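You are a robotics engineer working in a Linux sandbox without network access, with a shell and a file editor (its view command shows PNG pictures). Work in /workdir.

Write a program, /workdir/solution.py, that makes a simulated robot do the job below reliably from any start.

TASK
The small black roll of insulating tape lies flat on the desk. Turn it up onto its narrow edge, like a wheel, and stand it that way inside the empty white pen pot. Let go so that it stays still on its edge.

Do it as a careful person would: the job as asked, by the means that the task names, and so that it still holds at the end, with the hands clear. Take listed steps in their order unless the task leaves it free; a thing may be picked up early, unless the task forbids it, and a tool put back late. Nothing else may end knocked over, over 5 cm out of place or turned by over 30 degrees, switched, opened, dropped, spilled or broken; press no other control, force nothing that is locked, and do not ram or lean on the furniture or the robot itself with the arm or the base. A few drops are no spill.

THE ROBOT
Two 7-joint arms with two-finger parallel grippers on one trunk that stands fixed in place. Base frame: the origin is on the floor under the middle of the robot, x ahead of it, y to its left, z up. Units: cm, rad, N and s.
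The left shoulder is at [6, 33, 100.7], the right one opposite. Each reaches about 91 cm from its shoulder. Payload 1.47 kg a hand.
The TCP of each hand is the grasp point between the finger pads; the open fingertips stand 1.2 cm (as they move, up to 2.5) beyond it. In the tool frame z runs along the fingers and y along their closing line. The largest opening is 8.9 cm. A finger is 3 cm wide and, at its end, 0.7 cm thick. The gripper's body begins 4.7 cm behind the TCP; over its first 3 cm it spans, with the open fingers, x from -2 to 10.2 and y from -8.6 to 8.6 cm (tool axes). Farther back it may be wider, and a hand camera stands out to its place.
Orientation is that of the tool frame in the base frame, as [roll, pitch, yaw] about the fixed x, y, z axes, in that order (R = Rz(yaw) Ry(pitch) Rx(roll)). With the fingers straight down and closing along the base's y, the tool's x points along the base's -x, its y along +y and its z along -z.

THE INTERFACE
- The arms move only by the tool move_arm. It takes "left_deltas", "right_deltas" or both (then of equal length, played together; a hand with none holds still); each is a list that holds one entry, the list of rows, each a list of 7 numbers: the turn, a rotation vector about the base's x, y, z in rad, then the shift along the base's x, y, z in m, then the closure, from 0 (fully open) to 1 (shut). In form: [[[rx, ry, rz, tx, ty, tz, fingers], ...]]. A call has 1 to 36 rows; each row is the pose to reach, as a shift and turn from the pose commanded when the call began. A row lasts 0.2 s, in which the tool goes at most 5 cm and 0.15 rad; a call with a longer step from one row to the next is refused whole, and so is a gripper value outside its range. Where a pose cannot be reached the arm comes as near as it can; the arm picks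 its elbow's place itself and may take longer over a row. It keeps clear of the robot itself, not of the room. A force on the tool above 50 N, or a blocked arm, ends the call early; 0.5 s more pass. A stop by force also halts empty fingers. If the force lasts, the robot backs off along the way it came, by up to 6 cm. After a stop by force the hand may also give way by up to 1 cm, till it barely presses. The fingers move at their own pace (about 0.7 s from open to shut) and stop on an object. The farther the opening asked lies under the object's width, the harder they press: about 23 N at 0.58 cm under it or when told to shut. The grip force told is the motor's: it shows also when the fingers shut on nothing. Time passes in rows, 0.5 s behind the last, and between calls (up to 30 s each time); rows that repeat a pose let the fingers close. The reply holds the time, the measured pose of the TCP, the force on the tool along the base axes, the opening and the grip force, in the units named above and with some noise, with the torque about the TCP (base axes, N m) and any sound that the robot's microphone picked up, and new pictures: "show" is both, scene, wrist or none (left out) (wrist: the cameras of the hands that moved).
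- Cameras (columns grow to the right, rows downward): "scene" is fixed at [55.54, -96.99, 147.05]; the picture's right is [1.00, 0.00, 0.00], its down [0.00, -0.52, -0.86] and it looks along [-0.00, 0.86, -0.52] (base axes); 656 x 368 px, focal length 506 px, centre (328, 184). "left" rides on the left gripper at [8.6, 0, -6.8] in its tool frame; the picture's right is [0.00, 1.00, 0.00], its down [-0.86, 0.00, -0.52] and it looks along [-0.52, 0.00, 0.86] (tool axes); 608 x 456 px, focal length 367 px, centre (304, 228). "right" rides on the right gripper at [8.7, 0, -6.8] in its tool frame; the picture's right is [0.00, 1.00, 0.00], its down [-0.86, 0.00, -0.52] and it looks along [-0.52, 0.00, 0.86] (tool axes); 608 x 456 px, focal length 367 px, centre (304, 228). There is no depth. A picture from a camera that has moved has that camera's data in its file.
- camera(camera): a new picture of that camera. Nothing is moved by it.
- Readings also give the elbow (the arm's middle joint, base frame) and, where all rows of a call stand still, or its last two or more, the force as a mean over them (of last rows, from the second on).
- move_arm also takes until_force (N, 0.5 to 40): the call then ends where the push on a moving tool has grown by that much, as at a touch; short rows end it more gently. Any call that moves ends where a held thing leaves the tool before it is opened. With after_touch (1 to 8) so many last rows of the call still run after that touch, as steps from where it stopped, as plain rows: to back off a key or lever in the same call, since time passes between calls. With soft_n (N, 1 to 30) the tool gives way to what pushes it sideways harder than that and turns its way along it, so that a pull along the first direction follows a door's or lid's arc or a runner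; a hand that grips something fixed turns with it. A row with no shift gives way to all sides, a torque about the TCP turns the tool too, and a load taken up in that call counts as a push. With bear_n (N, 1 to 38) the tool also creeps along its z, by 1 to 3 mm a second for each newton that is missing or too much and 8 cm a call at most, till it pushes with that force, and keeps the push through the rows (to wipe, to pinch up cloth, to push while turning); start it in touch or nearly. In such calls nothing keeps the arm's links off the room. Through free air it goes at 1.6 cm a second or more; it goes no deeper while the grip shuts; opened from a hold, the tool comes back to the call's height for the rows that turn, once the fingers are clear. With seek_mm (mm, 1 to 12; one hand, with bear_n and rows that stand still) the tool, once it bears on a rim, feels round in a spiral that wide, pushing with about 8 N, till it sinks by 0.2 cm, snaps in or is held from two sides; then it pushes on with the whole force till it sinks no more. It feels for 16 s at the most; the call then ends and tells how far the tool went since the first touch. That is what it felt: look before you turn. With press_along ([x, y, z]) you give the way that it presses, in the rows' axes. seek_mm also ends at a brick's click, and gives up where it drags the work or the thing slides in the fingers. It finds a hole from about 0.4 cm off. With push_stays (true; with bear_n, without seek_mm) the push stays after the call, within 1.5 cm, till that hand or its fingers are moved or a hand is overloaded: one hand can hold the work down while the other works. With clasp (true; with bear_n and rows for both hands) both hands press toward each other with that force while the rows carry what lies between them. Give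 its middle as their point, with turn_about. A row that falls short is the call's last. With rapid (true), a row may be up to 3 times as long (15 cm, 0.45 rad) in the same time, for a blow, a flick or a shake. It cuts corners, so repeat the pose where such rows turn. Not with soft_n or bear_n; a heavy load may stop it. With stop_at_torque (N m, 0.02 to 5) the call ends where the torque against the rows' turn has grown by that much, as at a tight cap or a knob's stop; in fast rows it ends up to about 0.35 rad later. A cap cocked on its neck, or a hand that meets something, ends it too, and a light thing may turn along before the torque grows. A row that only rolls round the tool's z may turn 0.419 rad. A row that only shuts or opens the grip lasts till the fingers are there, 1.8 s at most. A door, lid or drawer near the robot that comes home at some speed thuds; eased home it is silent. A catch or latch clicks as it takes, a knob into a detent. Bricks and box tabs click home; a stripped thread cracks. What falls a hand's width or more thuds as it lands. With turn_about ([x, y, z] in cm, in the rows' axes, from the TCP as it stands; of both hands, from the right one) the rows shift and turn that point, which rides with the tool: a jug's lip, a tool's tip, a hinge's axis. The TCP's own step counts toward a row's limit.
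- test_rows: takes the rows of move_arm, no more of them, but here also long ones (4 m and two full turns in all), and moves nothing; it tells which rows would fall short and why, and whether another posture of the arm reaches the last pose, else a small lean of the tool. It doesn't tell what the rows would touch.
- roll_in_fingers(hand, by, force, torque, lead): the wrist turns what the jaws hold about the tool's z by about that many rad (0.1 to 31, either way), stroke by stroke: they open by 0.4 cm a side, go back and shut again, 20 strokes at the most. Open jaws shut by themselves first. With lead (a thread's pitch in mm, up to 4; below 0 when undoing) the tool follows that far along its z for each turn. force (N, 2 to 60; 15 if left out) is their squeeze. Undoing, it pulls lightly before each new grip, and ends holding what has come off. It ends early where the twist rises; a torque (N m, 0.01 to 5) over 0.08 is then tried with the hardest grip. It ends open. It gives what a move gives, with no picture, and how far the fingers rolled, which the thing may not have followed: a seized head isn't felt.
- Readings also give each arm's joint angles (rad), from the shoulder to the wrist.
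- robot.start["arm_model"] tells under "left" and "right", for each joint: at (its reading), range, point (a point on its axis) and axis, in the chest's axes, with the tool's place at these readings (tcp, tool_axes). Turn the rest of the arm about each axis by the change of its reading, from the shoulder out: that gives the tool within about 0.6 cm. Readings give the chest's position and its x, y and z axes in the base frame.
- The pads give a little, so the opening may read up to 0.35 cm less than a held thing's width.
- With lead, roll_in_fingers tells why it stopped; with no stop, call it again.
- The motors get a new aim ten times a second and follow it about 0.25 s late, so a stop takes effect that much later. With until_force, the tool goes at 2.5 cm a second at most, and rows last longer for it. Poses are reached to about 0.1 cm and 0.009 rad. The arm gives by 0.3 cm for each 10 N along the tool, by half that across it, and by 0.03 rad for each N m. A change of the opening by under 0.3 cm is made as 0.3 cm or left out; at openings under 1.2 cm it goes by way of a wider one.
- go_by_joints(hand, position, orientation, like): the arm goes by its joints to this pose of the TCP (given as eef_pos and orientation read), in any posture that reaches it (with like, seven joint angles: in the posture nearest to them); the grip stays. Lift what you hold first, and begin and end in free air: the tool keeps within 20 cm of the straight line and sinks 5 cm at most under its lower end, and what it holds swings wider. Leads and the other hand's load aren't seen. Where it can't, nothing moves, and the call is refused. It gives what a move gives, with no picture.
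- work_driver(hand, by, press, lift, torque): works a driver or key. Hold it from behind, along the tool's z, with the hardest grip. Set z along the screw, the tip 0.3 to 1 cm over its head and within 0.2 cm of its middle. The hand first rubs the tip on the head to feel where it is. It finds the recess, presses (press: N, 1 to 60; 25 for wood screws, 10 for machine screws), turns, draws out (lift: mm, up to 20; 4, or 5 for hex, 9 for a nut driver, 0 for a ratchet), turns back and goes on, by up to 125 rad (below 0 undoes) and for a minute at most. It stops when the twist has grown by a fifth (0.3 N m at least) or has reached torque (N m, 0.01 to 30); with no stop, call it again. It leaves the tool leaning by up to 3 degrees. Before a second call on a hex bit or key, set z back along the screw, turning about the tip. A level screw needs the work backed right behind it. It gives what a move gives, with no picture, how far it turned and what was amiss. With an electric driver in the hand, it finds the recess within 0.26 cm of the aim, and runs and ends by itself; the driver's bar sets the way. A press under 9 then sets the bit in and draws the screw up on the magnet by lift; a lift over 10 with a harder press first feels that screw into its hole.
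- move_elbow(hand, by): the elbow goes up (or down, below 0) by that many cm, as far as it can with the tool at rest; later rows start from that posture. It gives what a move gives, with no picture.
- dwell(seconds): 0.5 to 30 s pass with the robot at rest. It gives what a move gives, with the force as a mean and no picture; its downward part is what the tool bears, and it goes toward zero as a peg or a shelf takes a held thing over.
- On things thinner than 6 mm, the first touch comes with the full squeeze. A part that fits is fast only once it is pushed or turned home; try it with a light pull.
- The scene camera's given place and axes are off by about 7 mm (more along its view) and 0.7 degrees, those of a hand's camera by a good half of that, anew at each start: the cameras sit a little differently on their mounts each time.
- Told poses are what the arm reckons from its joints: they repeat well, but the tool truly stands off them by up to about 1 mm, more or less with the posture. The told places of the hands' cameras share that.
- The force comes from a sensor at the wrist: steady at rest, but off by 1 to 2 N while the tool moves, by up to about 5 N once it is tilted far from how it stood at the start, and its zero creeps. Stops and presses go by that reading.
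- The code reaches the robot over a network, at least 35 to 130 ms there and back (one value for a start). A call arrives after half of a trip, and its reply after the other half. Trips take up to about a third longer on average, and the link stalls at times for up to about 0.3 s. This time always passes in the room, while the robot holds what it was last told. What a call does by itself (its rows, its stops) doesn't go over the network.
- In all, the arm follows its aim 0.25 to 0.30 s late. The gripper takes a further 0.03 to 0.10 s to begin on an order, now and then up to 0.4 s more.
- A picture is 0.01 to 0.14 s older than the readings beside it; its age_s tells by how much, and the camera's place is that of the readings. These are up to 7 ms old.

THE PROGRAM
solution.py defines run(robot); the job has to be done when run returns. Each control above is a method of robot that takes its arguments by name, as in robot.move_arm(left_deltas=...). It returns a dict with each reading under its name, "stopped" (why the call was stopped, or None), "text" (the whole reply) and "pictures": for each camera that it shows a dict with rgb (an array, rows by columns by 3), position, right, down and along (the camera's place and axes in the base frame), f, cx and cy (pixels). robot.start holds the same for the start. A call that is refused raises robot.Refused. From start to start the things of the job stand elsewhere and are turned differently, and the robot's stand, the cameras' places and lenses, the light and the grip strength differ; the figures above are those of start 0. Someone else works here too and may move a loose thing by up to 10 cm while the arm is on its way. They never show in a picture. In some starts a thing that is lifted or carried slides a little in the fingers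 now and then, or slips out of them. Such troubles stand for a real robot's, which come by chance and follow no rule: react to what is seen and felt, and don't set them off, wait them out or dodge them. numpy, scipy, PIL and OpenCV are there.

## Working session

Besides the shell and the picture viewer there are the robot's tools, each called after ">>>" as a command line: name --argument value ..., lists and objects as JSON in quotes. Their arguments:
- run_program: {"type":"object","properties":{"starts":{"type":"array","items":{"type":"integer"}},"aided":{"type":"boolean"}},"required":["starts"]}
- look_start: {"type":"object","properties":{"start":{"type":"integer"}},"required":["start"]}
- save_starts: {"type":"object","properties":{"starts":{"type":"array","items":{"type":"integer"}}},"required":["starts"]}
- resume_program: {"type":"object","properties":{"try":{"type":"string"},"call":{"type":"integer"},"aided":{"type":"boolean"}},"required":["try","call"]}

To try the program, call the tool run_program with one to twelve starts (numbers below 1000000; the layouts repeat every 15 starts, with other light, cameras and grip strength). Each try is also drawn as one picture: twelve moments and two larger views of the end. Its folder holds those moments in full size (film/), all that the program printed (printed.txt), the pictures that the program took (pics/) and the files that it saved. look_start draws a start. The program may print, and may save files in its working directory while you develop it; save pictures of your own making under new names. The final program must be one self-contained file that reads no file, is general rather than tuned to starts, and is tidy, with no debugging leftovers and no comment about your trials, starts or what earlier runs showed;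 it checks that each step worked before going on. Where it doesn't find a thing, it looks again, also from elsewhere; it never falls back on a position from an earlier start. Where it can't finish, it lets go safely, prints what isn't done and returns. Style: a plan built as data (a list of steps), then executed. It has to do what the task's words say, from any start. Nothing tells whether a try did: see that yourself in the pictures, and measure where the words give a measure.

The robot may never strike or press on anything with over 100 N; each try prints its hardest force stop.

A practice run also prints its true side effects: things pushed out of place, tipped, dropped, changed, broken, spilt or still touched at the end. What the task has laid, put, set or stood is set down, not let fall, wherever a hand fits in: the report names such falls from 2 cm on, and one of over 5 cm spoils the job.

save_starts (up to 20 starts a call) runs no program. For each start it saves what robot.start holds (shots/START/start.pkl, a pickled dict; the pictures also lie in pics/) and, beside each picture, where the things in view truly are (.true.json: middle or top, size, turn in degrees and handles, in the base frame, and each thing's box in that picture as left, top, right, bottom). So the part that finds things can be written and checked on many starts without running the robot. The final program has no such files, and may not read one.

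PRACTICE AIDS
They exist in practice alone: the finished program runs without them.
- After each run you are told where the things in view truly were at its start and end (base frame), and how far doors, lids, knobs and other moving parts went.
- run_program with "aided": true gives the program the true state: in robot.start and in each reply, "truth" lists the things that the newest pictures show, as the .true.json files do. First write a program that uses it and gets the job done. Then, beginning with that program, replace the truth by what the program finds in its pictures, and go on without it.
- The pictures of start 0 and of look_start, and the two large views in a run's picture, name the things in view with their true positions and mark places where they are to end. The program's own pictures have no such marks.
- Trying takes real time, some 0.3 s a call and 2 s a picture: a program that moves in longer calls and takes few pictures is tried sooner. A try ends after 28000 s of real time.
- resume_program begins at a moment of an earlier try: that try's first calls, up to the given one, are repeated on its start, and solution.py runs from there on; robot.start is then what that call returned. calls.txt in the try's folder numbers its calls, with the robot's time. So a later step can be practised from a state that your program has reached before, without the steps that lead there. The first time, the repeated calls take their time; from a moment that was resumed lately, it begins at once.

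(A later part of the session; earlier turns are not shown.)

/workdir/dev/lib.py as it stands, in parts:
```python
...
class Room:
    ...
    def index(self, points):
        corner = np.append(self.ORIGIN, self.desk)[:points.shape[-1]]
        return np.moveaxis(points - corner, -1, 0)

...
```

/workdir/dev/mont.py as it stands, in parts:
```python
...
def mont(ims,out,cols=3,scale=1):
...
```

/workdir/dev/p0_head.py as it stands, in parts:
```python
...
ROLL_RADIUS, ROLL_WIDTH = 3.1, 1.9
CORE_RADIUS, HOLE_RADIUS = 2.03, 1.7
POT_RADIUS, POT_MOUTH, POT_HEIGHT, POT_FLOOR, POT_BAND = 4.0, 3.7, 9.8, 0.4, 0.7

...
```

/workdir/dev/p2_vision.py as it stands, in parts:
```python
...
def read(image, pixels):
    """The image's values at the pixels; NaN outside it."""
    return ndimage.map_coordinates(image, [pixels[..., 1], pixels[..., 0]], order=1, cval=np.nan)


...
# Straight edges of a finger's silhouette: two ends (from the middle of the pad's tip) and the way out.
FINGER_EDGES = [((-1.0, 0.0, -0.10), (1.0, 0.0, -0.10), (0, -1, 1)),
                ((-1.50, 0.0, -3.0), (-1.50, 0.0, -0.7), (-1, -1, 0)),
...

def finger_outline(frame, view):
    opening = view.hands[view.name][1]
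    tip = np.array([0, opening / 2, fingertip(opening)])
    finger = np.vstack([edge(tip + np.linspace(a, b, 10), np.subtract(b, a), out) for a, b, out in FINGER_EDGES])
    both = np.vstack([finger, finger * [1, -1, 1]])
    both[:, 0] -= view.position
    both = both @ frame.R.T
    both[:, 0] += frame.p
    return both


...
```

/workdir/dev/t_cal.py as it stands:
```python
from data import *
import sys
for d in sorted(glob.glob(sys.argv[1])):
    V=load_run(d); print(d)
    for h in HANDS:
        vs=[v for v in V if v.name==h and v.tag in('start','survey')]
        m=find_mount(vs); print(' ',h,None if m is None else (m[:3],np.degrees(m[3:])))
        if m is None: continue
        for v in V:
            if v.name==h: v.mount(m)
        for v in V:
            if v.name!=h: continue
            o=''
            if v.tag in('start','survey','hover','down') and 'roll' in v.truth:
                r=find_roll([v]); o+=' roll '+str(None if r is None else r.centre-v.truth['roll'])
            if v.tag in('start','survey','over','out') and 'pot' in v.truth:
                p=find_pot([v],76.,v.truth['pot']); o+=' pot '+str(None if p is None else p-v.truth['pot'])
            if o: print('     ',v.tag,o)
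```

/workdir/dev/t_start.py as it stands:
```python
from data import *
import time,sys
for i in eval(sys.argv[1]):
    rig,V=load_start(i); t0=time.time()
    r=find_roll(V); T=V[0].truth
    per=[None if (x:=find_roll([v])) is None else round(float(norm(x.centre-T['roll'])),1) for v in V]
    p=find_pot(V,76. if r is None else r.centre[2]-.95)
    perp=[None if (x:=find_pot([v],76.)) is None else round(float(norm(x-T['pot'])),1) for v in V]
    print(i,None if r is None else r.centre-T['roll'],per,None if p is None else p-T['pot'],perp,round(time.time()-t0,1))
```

```bash
cd /workdir; cat dev/bundle.py dev/mont.py; ls runs; cat runs/006_start3/moves.txt; cat runs/006_start3/printed.txt | head -40
```

```text
from data import *
from scipy.optimize import least_squares
runs=[load_run(d) for d in sorted(glob.glob('../runs/007_*'))+sorted(glob.glob('../runs/006_start[036]'))]
V=[]
for k,r in enumerate(runs):
    for v in r:
        if v.name in HANDS and v.tag in('pot','roll','survey','hover','down'): v.cam=(k,v.name); V.append(v)
cams=sorted({v.cam for v in V if sum(w.cam==v.cam for w in V)>2}); V=[v for v in V if v.cam in cams]
names='padtip padx platex platey topz core rollr potr mouth band pady poth'.split()
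g0=np.array([-.1,-1.5,1.6,.65,-.17,2.03,3.1,4.0,3.7,.7,0,9.8])
def setg(g):
    lib.FINGER_EDGES=[((-1.0,g[10],g[0]),(1.0,g[10],g[0]),(0,-1,1)),((g[1],g[10],-3.0),(g[1],g[10],-.7),(-1,-1,0)),((g[2],g[3],-1.4),(g[2],g[3],-.6),(1,1,0)),((1.475,.28,g[4]),(1.475,.58,g[4]),(1,0,1))]
    lib.CORE_RADIUS,lib.ROLL_RADIUS,lib.POT_RADIUS,lib.POT_MOUTH,lib.POT_BAND=g[5:10]; lib.POT_HEIGHT=g[11]
M=np.array([find_mount([v for v in V if v.cam==c]) for c in cams]); g=g0.copy(); M0=M.copy()
def outl(v,kind):
    if kind=='f':
        w=v.from_hand(v.name); return w,finger_outline(Pose(w.position,np.eye(3)),w),w.red
    if kind=='r': return v,roll_outline(Pose(v.truth['roll'],np.eye(3)),v),v.red
    return v,pot_outline(Pose(v.truth['pot'],np.eye(3)),v),v.white
for reach in (6,4,3,2.5,2.5):
    Js=[];rs=[];ws=[];ks=[]
    for v in V:
        ci=cams.index(v.cam)
        for kind in 'frp':
            if kind=='r' and 'roll' not in v.truth or kind=='p' and 'pot' not in v.truth: continue
            setg(g); v.mount(M[ci]); w,E,im=outl(v,kind); sel=w.sees(E[:,0]) if kind!='f' else np.ones(len(E),bool)
            if sel.sum()<20: continue
            w2=copy(w); w2.hands={}; sel&=w2.sees(E[:,0])
            P,N,off,con=match_edges(w2,im,E[sel],reach); px=w.project(P); J=np.zeros((len(P),len(g)+6*len(cams)))
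            for j in range(len(g)):
                gg=g.copy(); gg[j]+=1e-6; setg(gg); J[:,j]=((w.project(outl(v,kind)[1][sel,0])-px)*N).sum(1)/1e-6
            setg(g)
            for j in range(6):
                m=M[ci].copy(); m[j]+=1e-6; w2.mount(m); J[:,len(g)+6*ci+j]=((w2.project(P)-px)*N).sum(1)/1e-6
            Js.append(J);rs.append(off);ws.append(np.clip((con-(35 if kind=='f' else 4))/16,0,1)*(1 if kind=='f' else .25));ks+= [kind]*len(P)
    J=np.vstack(Js);r=np.hstack(rs);w=np.hstack(ws);ks=np.array(ks);s=np.zeros(J.shape[1])
    pr=np.r_[np.ones(len(g))*1,np.tile([1,1,1,2500,2500,2500],len(cams))]
    for tol in np.geomspace(reach,1.2,6):
        t=w/(1+((r-J@s)/tol)**2)**2; s=np.linalg.solve(J.T*t@J+np.diag(pr),J.T@(t*r))
    g+=s[:len(g)]; M+=s[len(g):].reshape(-1,6); e=np.abs(r-J@s)
    print({k:round(float(np.median(e[(ks==k)&(w>.1)])),2) for k in 'frp'})
print(dict(zip(names,np.round(g,3).tolist())))
setg(g)
def at(m,X): return m[:3]+Rotation.from_rotvec(m[3:]).as_matrix()@X
for c,m in zip(cams,M):
    vs=[v for v in V if v.cam==c]; f=find_mount(vs); print(c,'diff at 12, 20 cm',at(f,[0,2,12])-at(m,[0,2,12]),at(f,[0,0,20])-at(m,[0,0,20]),np.degrees((f-m)[3:]),[None if (x:=find_mount([v])) is None else round(float(norm(at(x,[0,0,20])-at(m,[0,0,20]))),2) for v in vs])
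import sys,numpy as np
from PIL import Image
def mont(ims,out,cols=3,scale=1):
    ims=[np.asarray(i)[...,:3] for i in ims]
    h=max(i.shape[0] for i in ims);w=max(i.shape[1] for i in ims)
    rows=(len(ims)+cols-1)//cols
    M=np.zeros((rows*h,cols*w,3),np.uint8)
    for k,i in enumerate(ims): M[k//cols*h:k//cols*h+i.shape[0],k%cols*w:k%cols*w+i.shape[1]]=i
    im=Image.fromarray(M)
    if scale!=1: im=im.resize((int(im.width*scale),int(im.height*scale)),Image.LANCZOS)
    im.save(out)
if __name__=='__main__':
    mont([Image.open(f).convert('RGB') for f in sys.argv[4:]],sys.argv[1],int(sys.argv[2]),float(sys.argv[3]))
002_start1
003_start1
004_start1
005_start1
006_start0
006_start1
006_start3
006_start6
007_start1
007_start12
007_start14
park r t 11.4 [ 57.92 -30.09 103.88] err [-0.08 -0.09 -0.12] 0.005 w 8.88 0.0 F [0.3, 0.3, 0.3] q [-0.0, -0.2, -0.0, 2.2, 0.5, 0.6, -0.9] {'ins': ([79.4, -1.9, 76.9], 0), 'pen': ([64.7, -6.0, 80.9], 0)} []
hover l t 14.9 [78.98 -1.2  85.6 ] err [-0.05  0.06 -0.06] 0.005 w 7.81 0.1 F [0.1, 0.4, 0.2] q [-0.1, 1.1, 0.7, 1.2, 0.1, 0.3, -1.0] {'ins': ([79.4, -1.9, 76.9], 0), 'pen': ([64.7, -6.0, 80.9], 0)} []
down l t 19.0 [79.11 -1.33 78.69] err [ 0.08 -0.07  0.03] 0.006 w 7.81 0.0 F [0.1, -0.1, 0.3] q [-0.0, 1.3, 0.7, 1.1, 0.1, 0.3, -1.1] {'ins': ([79.4, -1.9, 76.9], 0), 'pen': ([64.7, -6.0, 80.9], 0)} []
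grip l t 20.8 [79.1  -1.32 78.71] err [-0.01  0.01  0.02] 0.0 w 6.05 27.7 F [0.2, -0.1, 0.4] q [-0.0, 1.3, 0.7, 1.1, 0.1, 0.3, -1.1] {'ins': ([79.5, -1.9, 77.0], 0), 'pen': ([64.7, -6.0, 80.9], 0)} []
lift l t 23.1 [78.98 -1.24 85.68] err [-0.05  0.02  0.02] 0.007 w 6.05 28.1 F [0.4, 0.0, -0.2] q [-0.1, 1.1, 0.7, 1.2, 0.1, 0.4, -1.0] {'ins': ([79.3, -1.8, 84.0], 0), 'pen': ([64.7, -6.0, 80.9], 0)} []
offer l t 26.2 [68.68 12.98 88.58] err [ 2.73 -3.48 -0.55] 0.207 w 6.05 27.5 F [0.2, -0.1, 0.1] q [-0.8, 1.2, 1.2, 1.6, 0.2, 0.8, -1.7] {'ins': ([68.7, 11.7, 87.2], 20), 'pen': ([64.7, -6.0, 80.9], 0)} ['the left forearm leant on something, up to 38 N', 'hardest press of base, trunk or arm so far: 36 N', 'stopped in row 11 (left hand): the arm was blocked (forearm on something outside); the commanded pose is now the measured one']
offer r t 30.0 [66.01  6.95 92.74] err [0.01 0.   0.09] 0.007 w 3.36 0.0 F [0.0, 0.4, 1.2] q [0.2, 0.7, 0.3, 1.4, 1.1, 0.9, -0.3] {'ins': ([68.6, 11.7, 87.1], 20), 'pen': ([64.7, -6.0, 80.9], 0)} ['the left forearm leant on something, up to 10 N', 'hardest press of base, trunk or arm so far: 36 N']
reach r t 33.0 [68.13  7.73 89.81] err [-0.47 -0.25  0.56] 0.003 w 3.36 0.1 F [-0.3, -0.1, 0.7] q [0.2, 0.9, 0.2, 1.3, 1.1, 0.9, -0.3] {'ins': ([68.8, 12.1, 86.9], 22), 'pen': ([64.7, -6.0, 80.9], 0)} ['the left forearm leant on something, up to 7 N', 'hardest press of base, trunk or arm so far: 36 N', "stopped in row 11 (right hand): the force on the tool changed by as much as was asked; the commanded pose now lies on the row's line, as far along as the tool got"]
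take r t 34.5 [68.2   7.48 89.5 ] err [ 0.07 -0.25 -0.31] 0.009 w 1.92 27.7 F [0.6, -2.1, 0.8] q [0.2, 0.9, 0.2, 1.3, 1.1, 0.9, -0.3] {'ins': ([68.9, 12.2, 87.1], 23), 'pen': ([64.7, -6.0, 80.9], 0)} ['hardest press of base, trunk or arm so far: 36 N']
take l t 36.5 [68.89 13.42 88.58] err [0.01 0.   0.03] 0.004 w 8.88 0.0 F [-0.1, 0.3, 0.5] q [-0.8, 1.2, 1.2, 1.6, 0.2, 0.8, -1.7] {'ins': ([68.8, 12.5, 87.4], 23), 'pen': ([64.7, -6.0, 80.9], 0)} ['hardest press of base, trunk or arm so far: 36 N']
part r t 38.5 [68.64  3.64 91.91] err [ 0.04 -0.01  0.16] 0.008 w 1.92 28.1 F [-0.4, 0.2, 0.7] q [0.1, 0.8, 0.2, 1.3, 1.1, 1.0, -0.3] {'ins': ([69.3, 8.4, 89.5], 23), 'pen': ([64.7, -6.0, 80.9], 0)} ['hardest press of base, trunk or arm so far: 36 N']
watch l t 40.8 [58.64 15.83 95.72] err [-0.06 -0.17 -0.28] 0.004 w 8.88 0.0 F [0.1, 0.0, 0.4] q [-1.3, 1.0, 1.5, 2.2, 0.3, 0.4, -1.6] {'ins': ([69.3, 8.4, 89.4], 23), 'pen': ([64.7, -6.0, 80.9], 0)} ['hardest press of base, trunk or arm so far: 36 N']
over r t 44.6 [64.4  -6.37 96.25] err [-0.    0.01 -0.  ] 0.005 w 1.92 27.6 F [0.0, 0.0, 0.0] q [0.5, 0.7, -0.2, 1.1, 0.1, 1.4, 0.2] {'ins': ([64.7, -6.0, 90.9], 83), 'pen': ([64.7, -6.0, 80.9], 0)} ['hardest press of base, trunk or arm so far: 36 N']
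in r t 46.2 [64.41 -6.39 96.25] err [ 0.03 -0.04  0.  ] 0.005 w 1.92 27.6 F [0.3, 0.1, -0.1] q [0.5, 0.7, -0.2, 1.1, 0.1, 1.4, 0.2] {'ins': ([64.8, -6.0, 90.9], 83), 'pen': ([64.7, -6.0, 80.9], 0)} ['hardest press of base, trunk or arm so far: 36 N']
in r t 51.6 [64.3  -6.29 85.85] err [-0.08  0.06  0.  ] 0.007 w 1.92 28.1 F [0.3, 0.0, 0.1] q [0.5, 0.7, -0.2, 1.3, 0.1, 1.2, 0.2] {'ins': ([64.7, -5.9, 80.5], 84), 'pen': ([64.7, -6.0, 80.9], 0)} ['hardest press of base, trunk or arm so far: 36 N']
in r t 55.3 [64.4  -6.36 84.88] err [ 0.02 -0.01  0.28] 0.006 w 1.92 28.1 F [0.4, -0.1, 0.5] q [0.5, 0.8, -0.2, 1.3, 0.1, 1.1, 0.2] {'ins': ([64.8, -6.0, 79.6], 83), 'pen': ([64.7, -6.0, 80.9], 0)} ['hardest press of base, trunk or arm so far: 36 N', "stopped in row 15 (right hand): the force on the tool changed by as much as was asked; the commanded pose now lies on the row's line, as far along as the tool got"]
release r t 57.0 [64.4  -6.37 84.88] err [ 0.   -0.01  0.  ] 0.002 w 2.59 0.1 F [0.1, 0.2, 0.3] q [0.5, 0.8, -0.2, 1.3, 0.1, 1.1, 0.2] {'ins': ([64.7, -5.8, 79.5], 87), 'pen': ([64.7, -6.0, 80.9], 0)} ['hardest press of base, trunk or arm so far: 36 N']
out r t 60.7 [64.34 -6.34 96.28] err [-0.04  0.01  0.03] 0.004 w 2.59 0.1 F [0.2, -0.2, 0.4] q [0.5, 0.7, -0.1, 1.1, 0.1, 1.4, 0.2] {'ins': ([64.4, -5.7, 79.5], 90), 'pen': ([64.7, -6.0, 80.9], 0)} ['hardest press of base, trunk or arm so far: 36 N']
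out r t 62.3 [64.34 -6.33 96.24] err [ 0.    0.01 -0.04] 0.002 w 8.88 0.0 F [0.2, -0.2, 0.0] q [0.5, 0.7, -0.1, 1.1, 0.1, 1.4, 0.2] {'ins': ([64.4, -5.7, 79.5], 90), 'pen': ([64.7, -6.0, 80.9], 0)} ['hardest press of base, trunk or arm so far: 36 N']
[(np.float64(5.9), np.float64(9.7)), (np.float64(3.7), np.float64(8.9))] left 50.0 0.0 0.4497663974761963
park way gap 7.8 top 104.0
hover way gap 1.3 top 104.0
held Roll(centre=array([-0.85894507, -0.04828273,  1.63718727]), axis=array([ 0.76625997, -0.00230839, -0.64252652]))
meet 7.413553107368291 [65.94776979 16.46348501 89.12959446] 0.34267115592956543
offer way gap 2.4 top 89.1
offer way gap 1.9 top 104.0
held [-0.90316764  0.00855785  1.67108198]
hold [0.  0.  4.3] [ 0.63600706 -0.32006294  5.32863535]
watch way gap 4.4 top 96.0
over way gap 1.5 top 100.3
hold [ 0.65840552 -0.29335581  5.32257875]
```

View /workdir/start0/pics/000_scene.png

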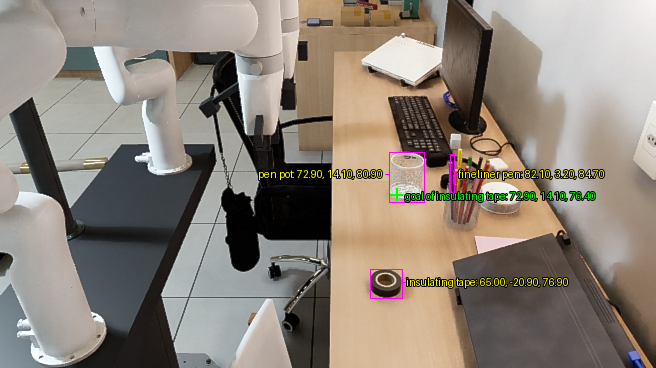

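```bash
cd /workdir/dev; python - <<'E'
import re
s=open('p0_head.py').read()
s=s.replace("CORE_RADIUS, HOLE_RADIUS = 2.03, 1.7","CORE_RADIUS, HOLE_RADIUS = 2.05, 1.7")
s=s.replace("= 4.0, 3.7, 9.8, 0.4, 0.7","= 4.08, 3.79, 9.77, 0.4, 0.61")
open('p0_head.py','w').write(s)
s=open('p2_vision.py').read()
old=s[s.index("FINGER_EDGES = ["):s.index("def finger_outline")]
new='''FINGER_EDGES = [((-1.0, 0.0, -0.12), (1.0, 0.0, -0.12), (0, -1, 1)),
                ((-1.453, 0.0, -3.0), (-1.453, 0.0, -0.7), (-1, -1, 0)),
                ((1.595, 0.69, -1.4), (1.595, 0.69, -0.6), (1, 1, 0)),
                ((1.475, 0.28, -0.104), (1.475, 0.58, -0.104), (1, 0, 1))]


'''
s=s.replace(old,new)
open('p2_vision.py','w').write(s)
E
python t_cal.py '../runs/006_*'; python t_start.py 'range(15)'
```

```text
../runs/006_start0
  left (array([-0.15, -0.04,  0.82]), array([-0.06,  0.2 ,  0.34]))
      start  roll None pot [-0.1  -0.04 -0.04]
      survey  roll None pot [ 0.06 -0.09  0.11]
      over  pot None
  right (array([0.3 , 0.49, 0.32]), array([ 0.12, -0.19, -0.15]))
      start  roll [ 0.48  0.33 -0.32] pot [0.26 0.67 0.  ]
      survey  roll [-0.25 -0.15 -0.14] pot None
      hover  roll [ 0.04 -0.06 -0.03]
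      down  roll [ 0.01 -0.01 -0.  ]
      over  pot None
../runs/006_start1
  left (array([-0.3 , -0.16,  0.47]), array([-0.  ,  0.05,  0.2 ]))
      start  roll None pot [-0.04 -0.05 -0.09]
      survey  roll None pot [ 0.03 -0.1  -0.04]
  right (array([-0.11,  0.29,  0.24]), array([ 0.07, -0.08, -0.12]))
      start  roll [ 0.24 -0.03 -0.06] pot [0.23 0.09 0.  ]
      survey  roll [-0.06  0.19 -0.03] pot None
      hover  roll [-0.02  0.    0.02]
      down  roll [0.01 0.   0.04]
../runs/006_start3
  left (array([ 0.5 , -0.06,  0.16]), array([ 0.04, -0.01, -0.34]))
      start  roll [ 0.43 -0.2  -0.59] pot None
      survey  roll [ 0.04  0.07 -0.21] pot None
      hover  roll [-0.02 -0.03 -0.1 ]
      down  roll [-0.04 -0.02 -0.14]
      over  pot [-0.06  0.03  0.08]
      out  pot [-0.06  0.02  0.08]
  right (array([-0.34,  0.36, -0.4 ]), array([-0.09, -0.16,  0.  ]))
      start  roll None pot [-0.09 -0.02 -0.01]
      survey  roll [ 0.11  0.07 -0.05] pot None
      over  pot None
      out  pot [ 0.04  0.01 -0.03]
../runs/006_start6
  left (array([-0.08,  0.39,  0.06]), array([ 0.1 , -0.09, -0.19]))
      start  roll None pot [ 0.01  0.12 -0.  ]
      survey  roll [ 0.27 -0.18  0.01] pot [ 0.13 -0.01  0.15]
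  right (array([ 0.17,  0.02, -0.95]), array([ 0.09, -0.17,  0.08]))
      start  roll None pot None
      survey  roll [ 0.05 -0.01 -0.12] pot [ 0.01 -0.06 -0.03]
      hover  roll [ 0.01  0.01 -0.08]
      down  roll [-0.    0.01 -0.07]
0 [-0.04  0.16 -0.22] [2.2, 0.3, None] [ 0.51  0.04 -0.03] [3.2, None, 0.3] 1.3
1 [-0.1   0.13  0.05] [0.7, 0.2, None] [0.04 0.23 0.22] [0.7, 0.4, 0.4] 1.2
2 [ 0.55 -0.3  -1.13] [1.7, 1.3, None] [ 0.51 -0.19 -1.1 ] [1.3, 1.4, 0.6] 1.2
3 [ 0.35 -0.83 -0.43] [0.5, None, 1.0] [-0.33  0.41 -0.48] [0.3, 0.8, None] 1.1
4 [ 0.52 -0.26 -0.42] [1.7, 0.7, None] [-0.34  0.11 -0.48] [0.3, None, 0.8] 1.1
5 [ 0.9   0.36 -0.41] [2.0, 0.4, 1.5] [ 0.89  0.31 -0.3 ] [0.8, None, 0.6] 1.2
6 [-0.49  0.46  0.18] [0.7, None, None] [-0.78  0.32  0.14] [1.2, None, 0.5] 1.2
7 [-0.25 -0.71 -0.14] [1.9, 130.2, 0.8] [ 0.14  0.88 -0.23] [0.8, None, None] 1.3
8 [ 0.89 -0.92 -0.78] [1.0, None, 1.5] [ 1.17 -0.72 -0.7 ] [1.0, 0.9, 0.5] 1.2
9 [-1.37  0.36 -0.84] [1.6, None, None] [ 1.28 -0.75 -0.79] [1.3, 0.2, 0.4] 1.2
10 [-0.5  -0.13 -0.23] [2.1, 0.6, None] [ 0.36 -0.18 -0.14] [1.5, None, 0.2] 1.2
11 [ 0.95 -0.34 -0.95] [1.6, 1.4, None] [-0.81 -0.98 -0.91] [0.9, None, 0.4] 1.2
12 [ 0.42  0.24 -0.3 ] [0.9, 0.5, 0.7] [ 0.39 -0.44 -0.08] [1.1, None, 0.5] 1.2
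13 [ 0.04 -0.18  0.06] [1.5, 0.2, None] [1.76 0.24 0.07] [0.6, None, 1.8] 1.1
14 [-0.18 -0.34  0.65] [2.2, 0.4, 0.7] [ 0.01 -0.47  0.3 ] [1.7, 0.3, 0.5] 1.1
```

```bash
cd /workdir; python - <<'E'
import pickle,sys,cv2
sys.path.insert(0,'dev')
from mont import mont
S=pickle.load(open('runs/006_start3/shots.pkl','rb'))
ims=[]
for i in range(1,len(S)):
    im=S[i]['pic']['rgb'].copy(); cv2.putText(im,f"{i} {S[i]['tag']} {S[i]['name']}",(5,25),0,.8,(0,255,0),2); ims.append(im)
mont(ims,'v.png',4,.7)
E
```

```text
(no output)
```

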